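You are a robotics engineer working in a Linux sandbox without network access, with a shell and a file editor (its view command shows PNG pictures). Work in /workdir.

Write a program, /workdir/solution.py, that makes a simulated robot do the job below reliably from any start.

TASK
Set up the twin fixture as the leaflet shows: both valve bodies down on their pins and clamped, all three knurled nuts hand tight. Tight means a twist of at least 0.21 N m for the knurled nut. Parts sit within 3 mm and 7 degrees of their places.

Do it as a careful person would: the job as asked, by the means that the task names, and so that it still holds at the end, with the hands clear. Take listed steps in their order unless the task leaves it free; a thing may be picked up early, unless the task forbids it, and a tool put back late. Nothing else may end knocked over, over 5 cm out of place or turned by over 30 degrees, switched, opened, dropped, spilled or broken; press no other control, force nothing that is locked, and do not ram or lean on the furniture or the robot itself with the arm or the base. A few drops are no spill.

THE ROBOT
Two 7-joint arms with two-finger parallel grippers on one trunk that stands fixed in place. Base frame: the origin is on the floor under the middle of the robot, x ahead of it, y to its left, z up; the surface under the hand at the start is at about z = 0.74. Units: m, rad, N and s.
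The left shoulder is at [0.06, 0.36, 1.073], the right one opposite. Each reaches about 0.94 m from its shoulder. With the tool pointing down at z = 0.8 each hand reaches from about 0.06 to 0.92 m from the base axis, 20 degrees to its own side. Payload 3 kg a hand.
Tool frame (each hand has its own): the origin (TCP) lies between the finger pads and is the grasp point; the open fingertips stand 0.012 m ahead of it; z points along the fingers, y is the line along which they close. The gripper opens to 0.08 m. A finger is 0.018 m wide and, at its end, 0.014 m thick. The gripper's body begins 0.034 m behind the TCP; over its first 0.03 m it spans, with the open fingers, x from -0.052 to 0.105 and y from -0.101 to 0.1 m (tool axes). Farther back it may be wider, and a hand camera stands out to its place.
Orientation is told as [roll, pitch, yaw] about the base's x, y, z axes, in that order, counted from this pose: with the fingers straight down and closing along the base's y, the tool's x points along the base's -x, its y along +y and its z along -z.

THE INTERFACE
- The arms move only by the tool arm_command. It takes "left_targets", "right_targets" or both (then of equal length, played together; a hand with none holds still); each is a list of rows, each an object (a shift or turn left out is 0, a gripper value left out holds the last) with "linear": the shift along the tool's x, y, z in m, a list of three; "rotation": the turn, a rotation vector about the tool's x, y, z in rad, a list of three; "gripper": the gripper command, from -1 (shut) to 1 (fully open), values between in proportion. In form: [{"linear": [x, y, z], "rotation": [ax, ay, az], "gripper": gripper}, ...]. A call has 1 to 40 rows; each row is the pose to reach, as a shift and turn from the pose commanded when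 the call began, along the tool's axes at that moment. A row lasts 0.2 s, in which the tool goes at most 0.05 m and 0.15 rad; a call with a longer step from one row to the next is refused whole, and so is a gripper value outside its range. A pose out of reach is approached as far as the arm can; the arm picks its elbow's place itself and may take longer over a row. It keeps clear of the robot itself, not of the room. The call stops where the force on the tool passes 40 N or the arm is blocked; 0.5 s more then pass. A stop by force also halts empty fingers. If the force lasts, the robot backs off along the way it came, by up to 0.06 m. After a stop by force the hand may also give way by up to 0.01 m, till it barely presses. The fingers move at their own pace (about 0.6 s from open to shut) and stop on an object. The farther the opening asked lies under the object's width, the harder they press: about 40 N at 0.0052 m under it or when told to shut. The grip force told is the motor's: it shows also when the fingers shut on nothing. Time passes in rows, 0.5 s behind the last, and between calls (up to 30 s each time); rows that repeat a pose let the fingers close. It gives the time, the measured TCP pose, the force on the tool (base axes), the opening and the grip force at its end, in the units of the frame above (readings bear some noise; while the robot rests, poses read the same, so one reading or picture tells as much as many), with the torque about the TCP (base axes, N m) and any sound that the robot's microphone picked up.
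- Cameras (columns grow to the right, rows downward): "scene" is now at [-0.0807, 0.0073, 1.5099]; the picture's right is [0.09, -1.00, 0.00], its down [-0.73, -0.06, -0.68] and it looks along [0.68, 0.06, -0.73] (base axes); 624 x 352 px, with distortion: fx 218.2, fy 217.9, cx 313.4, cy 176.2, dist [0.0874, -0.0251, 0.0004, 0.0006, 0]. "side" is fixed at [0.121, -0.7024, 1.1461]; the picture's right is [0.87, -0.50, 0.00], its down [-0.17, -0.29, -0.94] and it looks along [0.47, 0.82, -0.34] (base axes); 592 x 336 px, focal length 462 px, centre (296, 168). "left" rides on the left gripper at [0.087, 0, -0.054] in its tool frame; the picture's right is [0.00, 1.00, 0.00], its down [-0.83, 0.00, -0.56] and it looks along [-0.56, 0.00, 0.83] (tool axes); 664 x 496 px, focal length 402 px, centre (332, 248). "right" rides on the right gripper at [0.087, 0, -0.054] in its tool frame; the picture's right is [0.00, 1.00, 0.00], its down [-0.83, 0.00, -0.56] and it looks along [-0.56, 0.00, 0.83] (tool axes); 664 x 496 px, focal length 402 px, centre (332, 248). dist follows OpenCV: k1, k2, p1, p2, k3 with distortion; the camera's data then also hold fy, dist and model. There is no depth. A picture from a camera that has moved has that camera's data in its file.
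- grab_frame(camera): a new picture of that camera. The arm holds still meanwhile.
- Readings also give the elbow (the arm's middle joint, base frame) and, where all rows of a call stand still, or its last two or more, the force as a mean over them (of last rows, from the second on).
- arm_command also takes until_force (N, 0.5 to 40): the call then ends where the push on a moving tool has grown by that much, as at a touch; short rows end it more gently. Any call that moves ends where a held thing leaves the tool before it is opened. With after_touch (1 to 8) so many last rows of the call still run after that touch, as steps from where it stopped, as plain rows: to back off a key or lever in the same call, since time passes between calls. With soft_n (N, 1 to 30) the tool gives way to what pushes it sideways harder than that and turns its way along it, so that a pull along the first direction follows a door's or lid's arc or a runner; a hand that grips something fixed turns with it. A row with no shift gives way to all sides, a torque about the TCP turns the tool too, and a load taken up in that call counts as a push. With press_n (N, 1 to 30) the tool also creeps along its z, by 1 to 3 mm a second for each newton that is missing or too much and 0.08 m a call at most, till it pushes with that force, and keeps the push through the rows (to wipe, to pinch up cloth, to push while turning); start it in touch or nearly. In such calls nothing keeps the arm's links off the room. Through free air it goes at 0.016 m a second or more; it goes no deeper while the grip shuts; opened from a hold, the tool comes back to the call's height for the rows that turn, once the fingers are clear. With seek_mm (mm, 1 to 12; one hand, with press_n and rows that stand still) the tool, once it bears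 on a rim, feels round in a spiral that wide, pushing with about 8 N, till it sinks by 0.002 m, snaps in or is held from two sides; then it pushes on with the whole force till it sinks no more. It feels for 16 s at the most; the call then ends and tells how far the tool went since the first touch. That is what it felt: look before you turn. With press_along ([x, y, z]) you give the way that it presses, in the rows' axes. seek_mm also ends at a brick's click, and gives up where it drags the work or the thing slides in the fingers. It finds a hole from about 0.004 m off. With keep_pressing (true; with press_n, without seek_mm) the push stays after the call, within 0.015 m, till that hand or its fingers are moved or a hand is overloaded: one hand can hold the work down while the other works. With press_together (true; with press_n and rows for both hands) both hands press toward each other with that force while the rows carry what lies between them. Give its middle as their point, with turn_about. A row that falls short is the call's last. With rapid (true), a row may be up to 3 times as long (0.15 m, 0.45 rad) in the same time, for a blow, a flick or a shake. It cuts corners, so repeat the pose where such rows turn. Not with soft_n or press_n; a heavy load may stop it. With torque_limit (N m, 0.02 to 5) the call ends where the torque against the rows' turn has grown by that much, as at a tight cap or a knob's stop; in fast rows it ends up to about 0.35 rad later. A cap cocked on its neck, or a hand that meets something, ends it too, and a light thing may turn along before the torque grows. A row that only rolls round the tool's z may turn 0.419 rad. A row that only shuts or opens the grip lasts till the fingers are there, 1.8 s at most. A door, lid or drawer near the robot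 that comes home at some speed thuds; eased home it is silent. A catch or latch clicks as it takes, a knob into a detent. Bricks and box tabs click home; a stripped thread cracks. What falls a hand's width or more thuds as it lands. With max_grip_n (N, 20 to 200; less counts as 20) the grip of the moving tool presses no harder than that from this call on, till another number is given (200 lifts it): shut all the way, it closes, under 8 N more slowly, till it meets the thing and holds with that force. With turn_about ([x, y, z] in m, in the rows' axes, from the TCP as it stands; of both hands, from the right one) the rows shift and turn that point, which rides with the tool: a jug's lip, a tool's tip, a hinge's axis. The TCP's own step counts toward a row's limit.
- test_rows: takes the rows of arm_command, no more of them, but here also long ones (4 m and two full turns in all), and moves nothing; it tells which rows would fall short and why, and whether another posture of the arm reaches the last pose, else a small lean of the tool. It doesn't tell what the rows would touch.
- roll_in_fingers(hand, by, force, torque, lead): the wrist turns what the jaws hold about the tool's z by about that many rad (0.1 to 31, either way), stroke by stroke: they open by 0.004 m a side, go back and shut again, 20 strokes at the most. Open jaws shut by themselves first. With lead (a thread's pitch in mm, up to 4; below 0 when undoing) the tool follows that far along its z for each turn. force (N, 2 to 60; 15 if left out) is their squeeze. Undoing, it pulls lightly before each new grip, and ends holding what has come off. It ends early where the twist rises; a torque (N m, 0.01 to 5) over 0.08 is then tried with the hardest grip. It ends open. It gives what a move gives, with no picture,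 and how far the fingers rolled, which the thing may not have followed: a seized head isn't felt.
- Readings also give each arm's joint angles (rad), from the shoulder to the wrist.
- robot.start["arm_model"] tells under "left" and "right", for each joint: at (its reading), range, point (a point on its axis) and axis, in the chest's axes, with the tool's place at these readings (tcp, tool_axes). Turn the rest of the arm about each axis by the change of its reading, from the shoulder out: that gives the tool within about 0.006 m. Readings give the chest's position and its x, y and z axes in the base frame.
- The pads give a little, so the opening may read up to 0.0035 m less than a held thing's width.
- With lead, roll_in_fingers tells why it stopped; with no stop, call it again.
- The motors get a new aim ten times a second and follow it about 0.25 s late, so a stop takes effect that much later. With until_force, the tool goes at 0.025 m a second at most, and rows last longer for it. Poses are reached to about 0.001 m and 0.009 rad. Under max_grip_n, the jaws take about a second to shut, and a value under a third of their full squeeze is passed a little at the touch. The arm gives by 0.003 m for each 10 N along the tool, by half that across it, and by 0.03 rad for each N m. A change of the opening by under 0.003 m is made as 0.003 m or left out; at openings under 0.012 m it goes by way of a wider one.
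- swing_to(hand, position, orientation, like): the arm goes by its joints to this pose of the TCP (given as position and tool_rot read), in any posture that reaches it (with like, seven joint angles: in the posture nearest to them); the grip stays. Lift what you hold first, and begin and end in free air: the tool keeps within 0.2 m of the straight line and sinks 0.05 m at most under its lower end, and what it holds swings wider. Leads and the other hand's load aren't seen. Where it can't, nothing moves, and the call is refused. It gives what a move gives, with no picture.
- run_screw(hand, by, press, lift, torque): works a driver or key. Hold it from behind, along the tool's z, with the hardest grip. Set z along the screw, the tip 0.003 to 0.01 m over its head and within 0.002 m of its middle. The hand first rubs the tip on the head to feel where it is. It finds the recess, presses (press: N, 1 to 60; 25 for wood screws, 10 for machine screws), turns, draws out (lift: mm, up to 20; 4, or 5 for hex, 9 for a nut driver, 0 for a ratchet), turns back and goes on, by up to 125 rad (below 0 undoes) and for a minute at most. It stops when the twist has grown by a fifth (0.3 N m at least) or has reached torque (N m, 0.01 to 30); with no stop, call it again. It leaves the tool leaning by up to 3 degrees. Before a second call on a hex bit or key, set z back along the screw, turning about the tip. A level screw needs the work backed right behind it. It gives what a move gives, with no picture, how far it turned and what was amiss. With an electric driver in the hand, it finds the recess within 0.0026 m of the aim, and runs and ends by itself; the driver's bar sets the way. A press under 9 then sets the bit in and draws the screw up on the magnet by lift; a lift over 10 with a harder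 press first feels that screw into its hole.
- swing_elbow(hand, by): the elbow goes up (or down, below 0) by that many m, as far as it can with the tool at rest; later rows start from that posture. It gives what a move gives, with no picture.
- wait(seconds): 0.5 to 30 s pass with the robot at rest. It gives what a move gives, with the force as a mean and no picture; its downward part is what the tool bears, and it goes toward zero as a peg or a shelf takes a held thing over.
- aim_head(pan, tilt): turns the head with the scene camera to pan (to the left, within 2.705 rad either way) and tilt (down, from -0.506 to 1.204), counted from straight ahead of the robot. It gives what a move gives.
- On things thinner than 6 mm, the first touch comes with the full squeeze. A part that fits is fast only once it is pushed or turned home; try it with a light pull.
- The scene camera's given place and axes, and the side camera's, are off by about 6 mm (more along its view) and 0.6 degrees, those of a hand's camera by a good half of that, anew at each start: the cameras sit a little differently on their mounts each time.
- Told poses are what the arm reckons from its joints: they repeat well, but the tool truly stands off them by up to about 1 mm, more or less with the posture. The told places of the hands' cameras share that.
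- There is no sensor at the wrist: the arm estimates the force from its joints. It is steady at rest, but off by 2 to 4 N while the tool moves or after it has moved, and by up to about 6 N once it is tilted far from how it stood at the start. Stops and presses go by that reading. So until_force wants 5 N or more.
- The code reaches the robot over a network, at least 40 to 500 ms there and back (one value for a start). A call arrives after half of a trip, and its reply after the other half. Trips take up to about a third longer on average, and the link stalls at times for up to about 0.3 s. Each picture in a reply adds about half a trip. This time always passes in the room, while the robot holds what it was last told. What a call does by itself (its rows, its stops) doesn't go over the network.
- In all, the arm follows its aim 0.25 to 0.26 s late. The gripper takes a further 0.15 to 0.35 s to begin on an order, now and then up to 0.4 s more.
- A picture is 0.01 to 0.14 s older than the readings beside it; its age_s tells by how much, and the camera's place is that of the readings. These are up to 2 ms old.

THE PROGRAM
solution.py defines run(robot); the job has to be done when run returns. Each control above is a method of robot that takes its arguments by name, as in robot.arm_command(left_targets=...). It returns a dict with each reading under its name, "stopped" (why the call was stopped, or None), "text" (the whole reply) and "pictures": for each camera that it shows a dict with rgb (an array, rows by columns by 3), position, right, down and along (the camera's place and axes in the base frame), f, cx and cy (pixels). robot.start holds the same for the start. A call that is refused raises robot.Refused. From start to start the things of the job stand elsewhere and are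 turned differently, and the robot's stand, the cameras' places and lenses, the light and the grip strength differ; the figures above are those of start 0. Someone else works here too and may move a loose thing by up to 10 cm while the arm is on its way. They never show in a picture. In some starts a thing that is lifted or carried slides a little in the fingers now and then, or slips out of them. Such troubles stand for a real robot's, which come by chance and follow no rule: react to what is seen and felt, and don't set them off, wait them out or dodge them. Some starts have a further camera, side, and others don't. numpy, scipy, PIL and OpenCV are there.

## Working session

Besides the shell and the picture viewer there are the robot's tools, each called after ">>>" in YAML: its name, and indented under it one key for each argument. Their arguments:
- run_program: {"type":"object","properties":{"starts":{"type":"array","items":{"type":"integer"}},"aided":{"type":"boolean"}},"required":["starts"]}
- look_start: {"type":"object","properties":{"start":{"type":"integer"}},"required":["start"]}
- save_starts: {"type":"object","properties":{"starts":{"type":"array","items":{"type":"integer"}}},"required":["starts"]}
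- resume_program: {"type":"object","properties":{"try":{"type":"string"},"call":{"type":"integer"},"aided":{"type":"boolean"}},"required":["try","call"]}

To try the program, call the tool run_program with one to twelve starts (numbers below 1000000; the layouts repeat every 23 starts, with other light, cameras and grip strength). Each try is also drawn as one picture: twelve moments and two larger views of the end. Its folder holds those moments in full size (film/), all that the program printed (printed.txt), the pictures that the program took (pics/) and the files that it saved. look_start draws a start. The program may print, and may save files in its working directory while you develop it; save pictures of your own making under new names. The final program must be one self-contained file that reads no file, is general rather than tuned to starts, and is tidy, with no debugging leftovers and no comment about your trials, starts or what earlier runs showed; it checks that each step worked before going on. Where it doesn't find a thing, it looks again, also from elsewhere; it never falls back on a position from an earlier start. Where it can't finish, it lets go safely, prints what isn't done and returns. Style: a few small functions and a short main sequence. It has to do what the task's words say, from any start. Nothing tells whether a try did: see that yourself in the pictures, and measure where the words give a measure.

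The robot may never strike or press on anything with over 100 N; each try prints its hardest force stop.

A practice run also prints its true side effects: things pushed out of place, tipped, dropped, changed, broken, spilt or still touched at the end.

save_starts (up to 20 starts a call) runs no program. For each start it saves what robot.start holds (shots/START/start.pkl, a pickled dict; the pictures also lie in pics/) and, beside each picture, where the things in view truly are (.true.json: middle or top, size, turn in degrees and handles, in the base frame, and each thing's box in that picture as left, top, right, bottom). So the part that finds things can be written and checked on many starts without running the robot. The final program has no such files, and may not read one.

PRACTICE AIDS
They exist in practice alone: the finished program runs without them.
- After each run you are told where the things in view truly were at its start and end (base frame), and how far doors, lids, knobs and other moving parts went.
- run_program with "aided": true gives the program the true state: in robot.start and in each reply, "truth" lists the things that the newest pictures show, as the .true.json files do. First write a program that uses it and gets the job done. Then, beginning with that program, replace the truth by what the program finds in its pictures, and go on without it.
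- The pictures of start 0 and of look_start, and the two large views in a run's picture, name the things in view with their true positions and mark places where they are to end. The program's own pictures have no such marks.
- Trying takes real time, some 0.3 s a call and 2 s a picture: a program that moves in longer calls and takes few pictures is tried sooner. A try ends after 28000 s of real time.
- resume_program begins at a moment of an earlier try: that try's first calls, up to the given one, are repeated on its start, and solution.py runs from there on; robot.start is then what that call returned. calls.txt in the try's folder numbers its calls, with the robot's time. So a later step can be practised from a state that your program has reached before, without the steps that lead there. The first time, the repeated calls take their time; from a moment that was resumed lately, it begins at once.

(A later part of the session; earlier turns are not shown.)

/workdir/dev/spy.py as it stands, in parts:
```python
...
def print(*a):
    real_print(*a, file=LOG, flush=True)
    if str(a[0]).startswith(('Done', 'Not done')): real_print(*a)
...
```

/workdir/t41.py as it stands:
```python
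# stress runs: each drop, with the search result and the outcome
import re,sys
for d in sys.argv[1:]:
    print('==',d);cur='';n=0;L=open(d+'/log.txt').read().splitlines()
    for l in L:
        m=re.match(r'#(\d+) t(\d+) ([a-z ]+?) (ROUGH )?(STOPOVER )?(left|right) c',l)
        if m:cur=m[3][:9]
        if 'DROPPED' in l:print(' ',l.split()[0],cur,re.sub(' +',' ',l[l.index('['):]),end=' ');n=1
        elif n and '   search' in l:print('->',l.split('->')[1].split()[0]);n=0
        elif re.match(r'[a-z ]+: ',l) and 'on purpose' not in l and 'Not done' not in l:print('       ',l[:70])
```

>>> run_program:
  starts: [0,3,5,8,11,12,14,16,18,20,21,22]
  aided: true

```text
start 0: the program ran to its end; ended at 2090 s after 627 calls; force stops 0; side effects: none; picture: runs/018_start0/film.png
truly, at the start (base frame, m): locating pin middle [0.449, 0.426, 0.757], turned -53.0 degrees; locating pin middle [0.574, 0.574, 0.757], turned -28.0 degrees; locating pin middle [0.435, -0.022, 0.757], turned 67.0 degrees; locating pin middle [0.49, 0.129, 0.757], turned 22.0 degrees; heel post middle [0.549, 0.28, 0.764], turned 95.0 degrees; valve body middle [0.522, 0.422, 0.75], turned 156.0 degrees; strap clamp middle [0.901, -0.158, 0.746], turned 54.0 degrees; heel post middle [0.704, 0.264, 0.764], turned 153.0 degrees; valve body middle [0.492, 0.203, 0.75], turned 110.0 degrees; strap clamp middle [0.498, -0.101, 0.746], turned -109.0 degrees; bridge clamp middle [0.827, -0.228, 0.748], turned -83.0 degrees; thick washer middle [0.695, -0.198, 0.763], turned -73.0 degrees; thick washer middle [0.712, -0.256, 0.763], turned -73.0 degrees; thick washer middle [0.729, -0.313, 0.763], turned -73.0 degrees; knurled nut middle [0.536, 0.087, 0.749], turned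 170.0 degrees; knurled nut middle [0.483, -0.243, 0.749], turned 94.0 degrees
truly, at the end (base frame, m): locating pin middle [0.64, 0.128, 0.765], turned -99.0 degrees; locating pin middle [0.64, 0.172, 0.765], turned -54.0 degrees; locating pin middle [0.64, 0.028, 0.765], turned 76.0 degrees; locating pin middle [0.64, 0.072, 0.765], turned 125.0 degrees; heel post middle [0.64, 0.234, 0.772], turned 74.0 degrees; valve body middle [0.641, 0.15, 0.78], turned 90.0 degrees; strap clamp middle [0.639, 0.21, 0.796], turned -90.0 degrees; heel post middle [0.64, -0.034, 0.772], turned 92.0 degrees; valve body middle [0.64, 0.049, 0.78], turned 89.0 degrees; strap clamp middle [0.639, -0.012, 0.796], turned 91.0 degrees; bridge clamp middle [0.64, 0.099, 0.793], turned -90.0 degrees; thick washer middle [0.64, 0.099, 0.804], turned -104.0 degrees; thick washer middle [0.639, -0.005, 0.804], turned -43.0 degrees; thick washer middle [0.64, 0.204, 0.804], turned -56.0 degrees; knurled nut middle [0.64, 0.204, 0.816], turned -155.0 degrees; knurled nut middle [0.64, -0.004, 0.816], turned -154.0 degrees
Done: all parts are seated and the nuts are tight.

start 3: the program ran to its end; ended at 1713 s after 686 calls; force stops 0; side effects: none; picture: runs/018_start3/film.png
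truly, at the start (base frame, m): locating pin middle [0.51, 0.284, 0.749], turned 89.0 degrees; locating pin middle [0.432, 0.403, 0.757], turned -5.0 degrees; locating pin middle [0.771, 0.496, 0.757], turned -5.0 degrees; locating pin middle [0.432, 0.294, 0.757], turned 10.0 degrees; heel post middle [0.454, 0.235, 0.764], turned 6.0 degrees; valve body middle [0.445, 0.664, 0.75], turned -165.0 degrees; strap clamp middle [0.541, -0.038, 0.746], turned -33.0 degrees; heel post middle [0.542, 0.618, 0.764], turned 75.0 degrees; valve body middle [0.43, 0.153, 0.75], turned 166.0 degrees; strap clamp middle [0.426, 0.001, 0.746], turned -131.0 degrees; bridge clamp middle [0.51, -0.141, 0.748], turned -167.0 degrees; thick washer middle [0.783, -0.073, 0.763], turned -122.0 degrees; thick washer middle [0.751, -0.124, 0.763], turned -122.0 degrees; thick washer middle [0.72, -0.175, 0.763], turned -122.0 degrees; knurled nut middle [0.438, -0.268, 0.749], turned -90.0 degrees; knurled nut middle [0.735, -0.272, 0.749], turned 54.0 degrees
truly, at the end (base frame, m): locating pin middle [0.59, 0.228, 0.765], turned -35.0 degrees; locating pin middle [0.59, 0.128, 0.765], turned -66.0 degrees; locating pin middle [0.59, 0.172, 0.765], turned -46.0 degrees; locating pin middle [0.59, 0.272, 0.765], turned 68.0 degrees; heel post middle [0.59, 0.066, 0.772], turned -8.0 degrees; valve body middle [0.59, 0.25, 0.78], turned 90.0 degrees; strap clamp middle [0.589, 0.088, 0.796], turned 91.0 degrees; heel post middle [0.59, 0.334, 0.772], turned 15.0 degrees; valve body middle [0.59, 0.15, 0.78], turned 90.0 degrees; strap clamp middle [0.591, 0.312, 0.796], turned -90.0 degrees; bridge clamp middle [0.59, 0.2, 0.793], turned -90.0 degrees; thick washer middle [0.59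, 0.304, 0.804], turned -74.0 degrees; thick washer middle [0.59, 0.199, 0.804], turned -89.0 degrees; thick washer middle [0.589, 0.096, 0.804], turned -135.0 degrees; knurled nut middle [0.59, 0.096, 0.816], turned -34.0 degrees; knurled nut middle [0.59, 0.2, 0.816], turned 136.0 degrees
Done: all parts are seated and the nuts are tight.

start 5: the program ran to its end; ended at 2288 s after 716 calls; force stops 0; side effects: none; picture: runs/018_start5/film.png
truly, at the start (base frame, m): locating pin middle [0.573, 0.402, 0.757], turned -24.0 degrees; locating pin middle [0.443, 0.305, 0.757], turned -116.0 degrees; locating pin middle [0.852, 0.399, 0.757], turned 135.0 degrees; locating pin middle [0.486, 0.034, 0.757], turned 156.0 degrees; heel post middle [0.472, 0.264, 0.764], turned -78.0 degrees; valve body middle [0.488, 0.521, 0.75], turned -81.0 degrees; strap clamp middle [0.549, -0.435, 0.746], turned -175.0 degrees; heel post middle [0.483, 0.078, 0.764], turned -115.0 degrees; valve body middle [0.76, 0.526, 0.75], turned -132.0 degrees; strap clamp middle [0.54, -0.305, 0.746], turned 110.0 degrees; bridge clamp middle [0.532, 0.037, 0.748], turned -101.0 degrees; thick washer middle [0.784, -0.195, 0.763], turned -67.0 degrees; thick washer middle [0.808, -0.25, 0.763], turned -67.0 degrees; thick washer middle [0.832, -0.305, 0.763], turned -67.0 degrees; knurled nut middle [0.817, -0.389, 0.749], turned 164.0 degrees; knurled nut middle [0.518, -0.102, 0.749], turned -123.0 degrees
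truly, at the end (base frame, m): locating pin middle [0.64, 0.122, 0.765], turned -55.0 degrees; locating pin middle [0.64, 0.022, 0.765], turned -87.0 degrees; locating pin middle [0.64, 0.078, 0.765], turned 89.0 degrees; locating pin middle [0.64, -0.022, 0.765], turned 136.0 degrees; heel post middle [0.64, -0.084, 0.772], turned -101.0 degrees; valve body middle [0.64, 0.1, 0.78], turned -90.0 degrees; strap clamp middle [0.641, -0.06, 0.796], turned 91.0 degrees; heel post middle [0.64, 0.184, 0.772], turned 161.0 degrees; valve body middle [0.64, 0.0, 0.78], turned 90.0 degrees; strap clamp middle [0.64, 0.16, 0.796], turned -90.0 degrees; bridge clamp middle [0.641, 0.05, 0.793], turned -90.0 degrees; thick washer middle [0.64, 0.154, 0.804], turned -152.0 degrees; thick washer middle [0.64, 0.05, 0.804], turned -15.0 degrees; knurled nut middle [0.64, 0.154, 0.816], turned -161.0 degrees; knurled nut middle [0.64, 0.05, 0.816], turned 177.0 degrees; knurled nut middle [0.64, -0.054, 0.816], turned -65.0 degrees
Done: all parts are seated and the nuts are tight.

start 8: the program ran to its end; ended at 3655 s after 973 calls; force stops 0; side effects: fx nut2 on the floor; picture: runs/018_start8/film.png
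truly, at the start (base frame, m): locating pin middle [0.588, 0.517, 0.757], turned -103.0 degrees; locating pin middle [0.412, 0.07, 0.757], turned 140.0 degrees; locating pin middle [0.455, -0.057, 0.757], turned 160.0 degrees; locating pin middle [0.716, 0.216, 0.757], turned 43.0 degrees; heel post middle [0.727, 0.128, 0.764], turned -178.0 degrees; valve body middle [0.508, 0.411, 0.75], turned 101.0 degrees; strap clamp middle [0.544, -0.417, 0.746], turned 34.0 degrees; heel post middle [0.712, -0.002, 0.764], turned 172.0 degrees; valve body middle [0.46, 0.252, 0.75], turned -27.0 degrees; strap clamp middle [0.428, -0.283, 0.746], turned -90.0 degrees; bridge clamp middle [0.534, -0.156, 0.748], turned 18.0 degrees; thick washer middle [0.697, -0.187, 0.763], turned -125.0 degrees; thick washer middle [0.662, -0.236, 0.763], turned -125.0 degrees; thick washer middle [0.628, -0.285, 0.763], turned -125.0 degrees; knurled nut middle [0.495, 0.115, 0.749], turned 105.0 degrees; knurled nut middle [0.546, -0.285, 0.749], turned -131.0 degrees
truly, at the end (base frame, m): locating pin middle [0.59, 0.122, 0.765], turned -147.0 degrees; locating pin middle [0.59, 0.022, 0.765], turned 126.0 degrees; locating pin middle [0.59, -0.022, 0.765], turned 179.0 degrees; locating pin middle [0.59, 0.078, 0.765], turned -18.0 degrees; heel post middle [0.59, 0.184, 0.773], turned 110.0 degrees; valve body middle [0.59, 0.1, 0.78], turned 90.0 degrees; strap clamp middle [0.59, 0.161, 0.796], turned -90.0 degrees; heel post middle [0.59, -0.084, 0.772], turned 142.0 degrees; valve body middle [0.591, 0.0, 0.78], turned -90.0 degrees; strap clamp middle [0.59, -0.062, 0.796], turned 90.0 degrees; bridge clamp middle [0.59, 0.05, 0.793], turned 90.0 degrees; thick washer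 middle [0.59, 0.05, 0.804], turned -102.0 degrees; thick washer middle [0.59, -0.055, 0.804], turned -96.0 degrees; thick washer middle [0.59, 0.154, 0.805], turned 126.0 degrees; knurled nut middle [0.59, 0.05, 0.816], turned -176.0 degrees; knurled nut middle [0.516, -0.689, 0.015], turned -89.0 degrees
stopped at a loss

start 11: the program ran to its end; ended at 2494 s after 1102 calls; force stops 0; side effects: none; picture: runs/018_start11/film.png
truly, at the start (base frame, m): locating pin middle [0.712, 0.304, 0.757], turned 53.0 degrees; locating pin middle [0.64, 0.337, 0.749], turned 113.0 degrees; locating pin middle [0.785, 0.01, 0.757], turned -120.0 degrees; locating pin middle [0.547, 0.442, 0.757], turned 171.0 degrees; heel post middle [0.803, 0.222, 0.764], turned -37.0 degrees; valve body middle [0.572, 0.201, 0.75], turned -69.0 degrees; strap clamp middle [0.527, -0.078, 0.746], turned 121.0 degrees; heel post middle [0.801, 0.442, 0.764], turned 17.0 degrees; valve body middle [0.789, 0.14, 0.75], turned -131.0 degrees; strap clamp middle [0.592, -0.175, 0.746], turned 135.0 degrees; bridge clamp middle [0.498, 0.13, 0.748], turned -92.0 degrees; thick washer middle [0.838, -0.147, 0.763], turned -96.0 degrees; thick washer middle [0.832, -0.207, 0.763], turned -96.0 degrees; thick washer middle [0.825, -0.267, 0.763], turned -96.0 degrees; knurled nut middle [0.749, -0.236, 0.749], turned 81.0 degrees; knurled nut middle [0.599, -0.323, 0.749], turned -122.0 degrees
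truly, at the end (base frame, m): locating pin middle [0.69, 0.072, 0.765], turned 23.0 degrees; locating pin middle [0.69, 0.172, 0.765], turned -94.0 degrees; locating pin middle [0.69, 0.028, 0.765], turned -135.0 degrees; locating pin middle [0.69, 0.128, 0.765], turned 124.0 degrees; heel post middle [0.69, 0.234, 0.772], turned -110.0 degrees; valve body middle [0.691, 0.15, 0.78], turned -90.0 degrees; strap clamp middle [0.69, 0.211, 0.796], turned -90.0 degrees; heel post middle [0.69, -0.034, 0.772], turned -13.0 degrees; valve body middle [0.69, 0.049, 0.78], turned -90.0 degrees; strap clamp middle [0.69, -0.011, 0.796], turned 90.0 degrees; bridge clamp middle [0.691, 0.099, 0.793], turned -90.0 degrees; thick washer middle [0.69, 0.1, 0.804], turned -47.0 degrees; thick washer middle [0.69, -0.004, 0.804], turned -52.0 degrees; thick washer middle [0.69, 0.204, 0.804], turned -80.0 degrees; knurled nut middle [0.69, 0.204, 0.816], turned -170.0 degrees; knurled nut middle [0.69, 0.1, 0.816], turned -141.0 degrees
Done: all parts are seated and the nuts are tight.

start 12: the program ran to its end; ended at 1998 s after 613 calls; force stops 0; side effects: none; picture: runs/018_start12/film.png
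truly, at the start (base frame, m): locating pin middle [0.718, 0.335, 0.757], turned 29.0 degrees; locating pin middle [0.647, 0.17, 0.757], turned -32.0 degrees; locating pin middle [0.475, 0.169, 0.757], turned -80.0 degrees; locating pin middle [0.761, 0.466, 0.757], turned 13.0 degrees; heel post middle [0.651, 0.013, 0.764], turned -122.0 degrees; valve body middle [0.357, 0.218, 0.75], turned 103.0 degrees; strap clamp middle [0.49, -0.201, 0.746], turned 7.0 degrees; heel post middle [0.676, 0.328, 0.764], turned -137.0 degrees; valve body middle [0.363, 0.399, 0.75], turned 78.0 degrees; strap clamp middle [0.356, -0.216, 0.746], turned 55.0 degrees; bridge clamp middle [0.349, -0.089, 0.748], turned 113.0 degrees; thick washer middle [0.662, -0.223, 0.763], turned -101.0 degrees; thick washer middle [0.651, -0.281, 0.763], turned -101.0 degrees; thick washer middle [0.639, -0.34, 0.763], turned -101.0 degrees; knurled nut middle [0.432, 0.034, 0.749], turned 17.0 degrees; knurled nut middle [0.421, -0.033, 0.749], turned 107.0 degrees
truly, at the end (base frame, m): locating pin middle [0.54, 0.078, 0.765], turned -1.0 degrees; locating pin middle [0.54, 0.022, 0.765], turned -90.0 degrees; locating pin middle [0.54, -0.022, 0.765], turned -106.0 degrees; locating pin middle [0.54, 0.122, 0.765], turned -21.0 degrees; heel post middle [0.54, -0.084, 0.772], turned -115.0 degrees; valve body middle [0.541, 0.0, 0.78], turned 90.0 degrees; strap clamp middle [0.541, 0.16, 0.796], turned -90.0 degrees; heel post middle [0.54, 0.184, 0.772], turned -131.0 degrees; valve body middle [0.541, 0.1, 0.78], turned 90.0 degrees; strap clamp middle [0.541, -0.061, 0.796], turned 90.0 degrees; bridge clamp middle [0.541, 0.05, 0.798], turned 89.0 degrees; thick washer middle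 [0.568, -0.011, 0.771], turned -90.0 degrees; thick washer middle [0.54, -0.055, 0.804], turned -71.0 degrees; thick washer middle [0.556, -0.097, 0.762], turned -156.0 degrees; knurled nut middle [0.426, 0.032, 0.749], turned 15.0 degrees; knurled nut middle [0.421, -0.033, 0.749], turned 107.0 degrees
Not done, still to be seated: washer, washer, knurled nut, knurled nut, knurled nut

start 14: the program ran to its end; ended at 2164 s after 704 calls; force stops 0; side effects: none; picture: runs/018_start14/film.png
truly, at the start (base frame, m): locating pin middle [0.502, 0.386, 0.757], turned 177.0 degrees; locating pin middle [0.77, 0.588, 0.757], turned -165.0 degrees; locating pin middle [0.761, 0.165, 0.757], turned 6.0 degrees; locating pin middle [0.761, 0.344, 0.757], turned -86.0 degrees; heel post middle [0.765, 0.527, 0.764], turned -87.0 degrees; valve body middle [0.518, 0.264, 0.75], turned 106.0 degrees; strap clamp middle [0.815, -0.192, 0.746], turned 101.0 degrees; heel post middle [0.894, 0.58, 0.764], turned -85.0 degrees; valve body middle [0.454, 0.539, 0.75], turned 75.0 degrees; strap clamp middle [0.484, 0.111, 0.746], turned 13.0 degrees; bridge clamp middle [0.607, -0.08, 0.748], turned -53.0 degrees; thick washer middle [0.674, -0.07, 0.763], turned -91.0 degrees; thick washer middle [0.673, -0.13, 0.763], turned -91.0 degrees; thick washer middle [0.672, -0.19, 0.763], turned -91.0 degrees; knurled nut middle [0.751, -0.225, 0.749], turned 145.0 degrees; knurled nut middle [0.536, -0.07, 0.749], turned -58.0 degrees
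truly, at the end (base frame, m): locating pin middle [0.64, 0.178, 0.765], turned 145.0 degrees; locating pin middle [0.64, 0.222, 0.765], turned -168.0 degrees; locating pin middle [0.64, 0.078, 0.765], turned -8.0 degrees; locating pin middle [0.64, 0.122, 0.765], turned -115.0 degrees; heel post middle [0.64, 0.016, 0.772], turned -134.0 degrees; valve body middle [0.64, 0.099, 0.78], turned 90.0 degrees; strap clamp middle [0.64, 0.04, 0.796], turned 90.0 degrees; heel post middle [0.64, 0.284, 0.772], turned 75.0 degrees; valve body middle [0.64, 0.199, 0.78], turned -90.0 degrees; strap clamp middle [0.64, 0.261, 0.796], turned -90.0 degrees; bridge clamp middle [0.641, 0.149, 0.793], turned -92.0 degrees; knurled nut middle [0.48, -0.25, 0.749], turned -167.0 degrees; knurled nut middle [0.536, -0.07, 0.749], turned -58.0 degrees; knurled nut middle [0.465, 0.027, 0.749], turned 99.0 degrees
Not done, still to be seated: washer, knurled nut, knurled nut, knurled nut

start 16: the program ran to its end; ended at 1354 s after 450 calls; force stops 1, the hardest at 40 N; side effects: none; picture: runs/018_start16/film.png
truly, at the start (base frame, m): locating pin middle [0.599, 0.04, 0.757], turned 7.0 degrees; locating pin middle [0.638, 0.112, 0.757], turned 150.0 degrees; locating pin middle [0.949, 0.3, 0.757], turned 85.0 degrees; locating pin middle [0.702, 0.231, 0.757], turned 170.0 degrees; heel post middle [0.558, 0.173, 0.764], turned 132.0 degrees; valve body middle [0.627, 0.38, 0.75], turned -153.0 degrees; strap clamp middle [0.606, -0.335, 0.746], turned -91.0 degrees; heel post middle [0.835, 0.393, 0.764], turned 164.0 degrees; valve body middle [0.588, -0.024, 0.75], turned 21.0 degrees; strap clamp middle [0.682, -0.304, 0.746], turned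 126.0 degrees; bridge clamp middle [0.582, -0.109, 0.748], turned -175.0 degrees; thick washer middle [0.836, -0.278, 0.763], turned -96.0 degrees; thick washer middle [0.829, -0.337, 0.763], turned -96.0 degrees; thick washer middle [0.823, -0.397, 0.763], turned -96.0 degrees; knurled nut middle [0.849, -0.112, 0.749], turned 6.0 degrees; knurled nut middle [0.802, -0.515, 0.749], turned 39.0 degrees
truly, at the end (base frame, m): locating pin middle [0.74, 0.022, 0.765], turned 70.0 degrees; locating pin middle [0.74, -0.122, 0.765], turned 120.0 degrees; locating pin middle [0.74, -0.022, 0.765], turned -166.0 degrees; locating pin middle [0.74, -0.078, 0.765], turned 127.0 degrees; heel post middle [0.74, -0.184, 0.772], turned 115.0 degrees; valve body middle [0.741, 0.0, 0.78], turned 90.0 degrees; strap clamp middle [0.74, -0.161, 0.796], turned 90.0 degrees; heel post middle [0.74, 0.084, 0.772], turned 149.0 degrees; valve body middle [0.74, -0.1, 0.78], turned 90.0 degrees; strap clamp middle [0.74, 0.061, 0.796], turned -90.0 degrees; bridge clamp middle [0.741, -0.05, 0.793], turned -90.0 degrees; thick washer middle [0.829, -0.337, 0.763], turned -96.0 degrees; thick washer middle [0.752, -0.226, 0.742], turned -76.0 degrees; knurled nut middle [0.849, -0.112, 0.749], turned 6.0 degrees; knurled nut middle [0.802, -0.515, 0.749], turned 39.0 degrees; knurled nut middle [0.659, -0.424, 0.749], turned 125.0 degrees
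Not done, still to be seated: washer, washer, washer, knurled nut, knurled nut, knurled nut

start 18: the program ran to its end; ended at 1728 s after 498 calls; force stops 0; side effects: none; picture: runs/018_start18/film.png
truly, at the start (base frame, m): locating pin middle [0.603, 0.443, 0.757], turned -7.0 degrees; locating pin middle [0.745, 0.345, 0.763], turned -128.0 degrees; locating pin middle [0.76, 0.097, 0.757], turned 118.0 degrees; locating pin middle [0.474, 0.174, 0.757], turned 106.0 degrees; heel post middle [0.861, 0.237, 0.764], turned -7.0 degrees; valve body middle [0.467, 0.085, 0.75], turned 82.0 degrees; strap clamp middle [0.549, -0.334, 0.746], turned -26.0 degrees; heel post middle [0.769, 0.432, 0.764], turned 111.0 degrees; valve body middle [0.747, -0.034, 0.75], turned -177.0 degrees; strap clamp middle [0.44, -0.373, 0.746], turned 96.0 degrees; bridge clamp middle [0.449, -0.232, 0.748], turned -84.0 degrees; thick washer middle [0.651, -0.263, 0.763], turned -70.0 degrees; thick washer middle [0.672, -0.319, 0.763], turned -70.0 degrees; thick washer middle [0.693, -0.375, 0.763], turned -70.0 degrees; knurled nut middle [0.573, -0.213, 0.749], turned -162.0 degrees; knurled nut middle [0.76, -0.122, 0.749], turned -81.0 degrees
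truly, at the end (base frame, m): locating pin middle [0.64, 0.072, 0.765], turned 135.0 degrees; locating pin middle [0.64, 0.028, 0.765], turned -159.0 degrees; locating pin middle [0.64, -0.072, 0.765], turned 67.0 degrees; locating pin middle [0.64, -0.028, 0.765], turned 90.0 degrees; heel post middle [0.64, 0.134, 0.772], turned -39.0 degrees; valve body middle [0.641, 0.05, 0.78], turned 90.0 degrees; strap clamp middle [0.641, -0.112, 0.796], turned 87.0 degrees; heel post middle [0.64, -0.134, 0.772], turned 35.0 degrees; valve body middle [0.64, -0.05, 0.78], turned 89.0 degrees; strap clamp middle [0.639, 0.111, 0.796], turned -90.0 degrees; bridge clamp middle [0.64, 0.0, 0.793], turned 88.0 degrees; thick washer middle [0.651, -0.263, 0.763], turned -70.0 degrees; thick washer middle [0.614, -0.001, 0.762], turned -87.0 degrees; thick washer middle [0.64, -0.104, 0.804], turned -90.0 degrees; knurled nut middle [0.521, -0.36, 0.749], turned 153.0 degrees; knurled nut middle [0.76, -0.122, 0.749], turned -81.0 degrees
Not done, still to be seated: washer, washer, knurled nut, knurled nut, knurled nut

start 20: the program ran to its end; ended at 1344 s after 437 calls; force stops 0; side effects: none; picture: runs/018_start20/film.png
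truly, at the start (base frame, m): locating pin middle [0.633, 0.442, 0.757], turned 80.0 degrees; locating pin middle [0.762, 0.063, 0.757], turned -53.0 degrees; locating pin middle [0.588, 0.344, 0.757], turned -29.0 degrees; locating pin middle [0.753, 0.186, 0.757], turned -129.0 degrees; heel post middle [0.53, 0.125, 0.764], turned 96.0 degrees; valve body middle [0.471, 0.208, 0.75], turned 135.0 degrees; strap clamp middle [0.521, -0.037, 0.746], turned 23.0 degrees; heel post middle [0.459, 0.285, 0.764], turned -32.0 degrees; valve body middle [0.459, 0.032, 0.75], turned -177.0 degrees; strap clamp middle [0.491, -0.306, 0.746], turned 32.0 degrees; bridge clamp middle [0.748, -0.033, 0.748], turned 39.0 degrees; thick washer middle [0.817, -0.245, 0.763], turned -105.0 degrees; thick washer middle [0.802, -0.303, 0.763], turned -105.0 degrees; thick washer middle [0.787, -0.362, 0.763], turned -105.0 degrees; knurled nut middle [0.63, -0.301, 0.749], turned 68.0 degrees; knurled nut middle [0.504, -0.39, 0.749], turned 161.0 degrees
truly, at the end (base frame, m): locating pin middle [0.64, 0.072, 0.765], turned -121.0 degrees; locating pin middle [0.64, -0.072, 0.765], turned -113.0 degrees; locating pin middle [0.64, 0.028, 0.765], turned -90.0 degrees; locating pin middle [0.64, -0.028, 0.765], turned -175.0 degrees; heel post middle [0.64, -0.134, 0.772], turned 69.0 degrees; valve body middle [0.64, 0.05, 0.78], turned -90.0 degrees; strap clamp middle [0.55, -0.04, 0.746], turned 3.0 degrees; heel post middle [0.64, 0.134, 0.772], turned -20.0 degrees; valve body middle [0.64, -0.05, 0.78], turned -90.0 degrees; strap clamp middle [0.542, -0.076, 0.753], turned 83.0 degrees; bridge clamp middle [0.64, -0.001, 0.793], turned 90.0 degrees; thick washer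 middle [0.817, -0.245, 0.763], turned -105.0 degrees; thick washer middle [0.802, -0.303, 0.763], turned -105.0 degrees; thick washer middle [0.787, -0.362, 0.763], turned -105.0 degrees; knurled nut middle [0.63, -0.301, 0.749], turned 68.0 degrees; knurled nut middle [0.504, -0.39, 0.749], turned 161.0 degrees
stopped at a loss

start 21: the program ran to its end; ended at 1621 s after 592 calls; force stops 0; side effects: none; picture: runs/018_start21/film.png
truly, at the start (base frame, m): locating pin middle [0.835, -0.106, 0.757], turned -57.0 degrees; locating pin middle [0.613, 0.143, 0.757], turned -31.0 degrees; locating pin middle [0.584, -0.082, 0.757], turned -136.0 degrees; locating pin middle [0.868, 0.088, 0.757], turned -82.0 degrees; heel post middle [0.569, 0.407, 0.764], turned 138.0 degrees; valve body middle [0.624, 0.316, 0.75], turned -70.0 degrees; strap clamp middle [0.636, -0.382, 0.746], turned -91.0 degrees; heel post middle [0.703, 0.165, 0.764], turned 25.0 degrees; valve body middle [0.58, 0.005, 0.75], turned -151.0 degrees; strap clamp middle [0.606, -0.249, 0.746], turned -90.0 degrees; bridge clamp middle [0.785, -0.53, 0.748], turned -5.0 degrees; thick washer middle [0.84, -0.243, 0.763], turned -86.0 degrees; thick washer middle [0.845, -0.303, 0.763], turned -86.0 degrees; thick washer middle [0.849, -0.363, 0.763], turned -86.0 degrees; knurled nut middle [0.759, -0.272, 0.749], turned -24.0 degrees; knurled nut middle [0.594, -0.176, 0.749], turned -154.0 degrees
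truly, at the end (base frame, m): locating pin middle [0.74, -0.122, 0.765], turned -147.0 degrees; locating pin middle [0.74, -0.022, 0.765], turned 17.0 degrees; locating pin middle [0.74, -0.078, 0.765], turned -135.0 degrees; locating pin middle [0.74, 0.022, 0.765], turned -121.0 degrees; heel post middle [0.74, 0.084, 0.772], turned 136.0 degrees; valve body middle [0.741, 0.0, 0.78], turned -90.0 degrees; strap clamp middle [0.74, -0.162, 0.796], turned 90.0 degrees; heel post middle [0.74, -0.184, 0.772], turned 102.0 degrees; valve body middle [0.74, -0.1, 0.78], turned -90.0 degrees; strap clamp middle [0.74, 0.062, 0.796], turned -90.0 degrees; bridge clamp middle [0.74, -0.05, 0.793], turned 91.0 degrees; thick washer middle [0.741, 0.054, 0.804], turned -72.0 degrees; thick washer middle [0.74, -0.049, 0.804], turned -21.0 degrees; thick washer middle [0.74, -0.155, 0.804], turned 0.0 degrees; knurled nut middle [0.74, 0.054, 0.816], turned -91.0 degrees; knurled nut middle [0.74, -0.05, 0.816], turned -160.0 degrees
Done: all parts are seated and the nuts are tight.

start 22: the program ran to its end; ended at 2082 s after 697 calls; force stops 1, the hardest at 40 N; side effects: none; picture: runs/018_start22/film.png
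truly, at the start (base frame, m): locating pin middle [0.514, 0.217, 0.757], turned -10.0 degrees; locating pin middle [0.525, 0.167, 0.757], turned -65.0 degrees; locating pin middle [0.477, 0.374, 0.757], turned 19.0 degrees; locating pin middle [0.816, 0.256, 0.757], turned -163.0 degrees; heel post middle [0.527, 0.095, 0.764], turned -140.0 degrees; valve body middle [0.468, 0.295, 0.75], turned -124.0 degrees; strap clamp middle [0.53, -0.444, 0.746], turned -126.0 degrees; heel post middle [0.475, 0.0, 0.764], turned -65.0 degrees; valve body middle [0.465, 0.077, 0.75], turned -86.0 degrees; strap clamp middle [0.696, -0.463, 0.746], turned 79.0 degrees; bridge clamp middle [0.409, -0.294, 0.748], turned -127.0 degrees; thick washer middle [0.663, -0.254, 0.763], turned -90.0 degrees; thick washer middle [0.663, -0.314, 0.763], turned -90.0 degrees; thick washer middle [0.663, -0.374, 0.763], turned -90.0 degrees; knurled nut middle [0.595, -0.209, 0.749], turned -105.0 degrees; knurled nut middle [0.706, -0.09, 0.749], turned 83.0 degrees
truly, at the end (base frame, m): locating pin middle [0.59, -0.028, 0.765], turned -25.0 degrees; locating pin middle [0.59, -0.072, 0.765], turned -91.0 degrees; locating pin middle [0.59, 0.072, 0.765], turned 18.0 degrees; locating pin middle [0.59, 0.028, 0.765], turned -156.0 degrees; heel post middle [0.59, -0.134, 0.772], turned -127.0 degrees; valve body middle [0.59, 0.05, 0.78], turned -90.0 degrees; strap clamp middle [0.59, 0.111, 0.796], turned -89.0 degrees; heel post middle [0.59, 0.134, 0.772], turned -110.0 degrees; valve body middle [0.59, -0.05, 0.78], turned -91.0 degrees; strap clamp middle [0.59, -0.11, 0.796], turned 89.0 degrees; bridge clamp middle [0.59, 0.0, 0.793], turned -90.0 degrees; thick washer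 middle [0.591, 0.0, 0.804], turned 41.0 degrees; thick washer middle [0.589, -0.105, 0.804], turned -15.0 degrees; knurled nut middle [0.59, -0.104, 0.816], turned -33.0 degrees; knurled nut middle [0.59, 0.0, 0.816], turned 168.0 degrees; knurled nut middle [0.59, 0.104, 0.816], turned 77.0 degrees
Done: all parts are seated and the nuts are tight.
```

```bash
cd /workdir; grep -c DROPPED runs/018_*/log.txt | awk -F: '{s+=$2} END{print s" drops"}'; cat > tl.py <<'E'
# tl.py run from_call nlines [width]: compact log excerpt
import sys,re
d,n,c=sys.argv[1],int(sys.argv[2]),int(sys.argv[3]);w=int(sys.argv[4]) if sys.argv[4:] else 170;on=False
for l in open(f'runs/{d}/log.txt'):
    if l[0]=='#':on=int(l.split()[0][1:])>=n
    if on and 'seated False' not in l and c:
        l=re.sub(r' +',' ',l.replace('array','').replace('np.float64','')).rstrip();l=re.sub(r' t\d+ ',' ',l,1);l=re.sub(r' st[\d.]+ w-?[\d.]+','',l).replace('([ ','[').replace('([','[').replace('])',']')
        print(l[:w]);c-=1
E
for s in 8 12 14 16 18 20; do python3 t41.py runs/018_start$s | uniq -c | sed 's/^ *1 //' | cut -c1-80 | (head -1; tail -6); done; for s in 8 12 14 16 18 20; do grep DROPPED runs/018_start$s/log.txt | tail -3 | cut -c1-60| tr '\n' ' '; echo; done
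```

```text
87 drops
== runs/018_start8
== runs/018_start12
== runs/018_start14
== runs/018_start16
== runs/018_start18
== runs/018_start20
#626 t1944    DROPPED at [ -14.9 -180.9   72. ] #659 t2208    DROPPED at [-40.   -0.   89.5] #716 t2563    DROPPED at [-16.6 110.4  86. ] 
#284 t880    DROPPED at [-53.3 111.1  68.3] #314 t970    DROPPED at [   4.3 -116.5   80. ] #337 t1021    DROPPED at [ 17.9 -35.7  68.4] 
#395 t1178    DROPPED at [ -16.2 -182.6   54.3] #425 t1262    DROPPED at [-53.3   0.7  69.1] #466 t1388    DROPPED at [-26.7 104.   80.4] 
#253 t660    DROPPED at [   0.7 -155.1   66. ] 
#254 t693    DROPPED at [-53.3 111.   68.3] #285 t789    DROPPED at [  -0. -104.   80.] #316 t882    DROPPED at [-13.3   0.   80. ] 
#252 t731    DROPPED at [-60.7 184.2  51. ] #297 t886    DROPPED at [ 69.2 -21.5  62.9] #343 t1054    DROPPED at [   0. -111.   82.] 
```

```bash
cd /workdir; ls; wc -l src/*
```

```text
__pycache__
ba0.py
ba1.py
brief.py
build.sh
dev
lib0.py
meas.py
mm.py
mont.py
off.py
pics
runs
shots
slips.py
solution.py
src
start0
survey_collect.py
t1.py
t10.py
t11.py
t12.py
t13.py
t14.py
t15.py
t16.py
t17.py
t18.py
t19.py
t2.py
t20.py
t21.py
t22.py
t23.py
t24.py
t25.py
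t26.py
t27.py
t28.py
t29.py
t3.py
t30.py
t31.py
t32.py
t33.py
t34.py
t35.py
t36.py
t37.py
t38.py
t39.py
t4.py
t40.py
t41.py
t42.py
t43.py
t44.py
t45.py
t46.py
t47.py
t5.py
t6.py
t7.py
t8.py
t9.py
tab.py
tl.py
tmp
  227 src/a_core.py
  325 src/b_vision.py
  153 src/c_bench.py
  188 src/d_arm.py
  165 src/e_plan.py
  300 src/f_job.py
 1358 total
```

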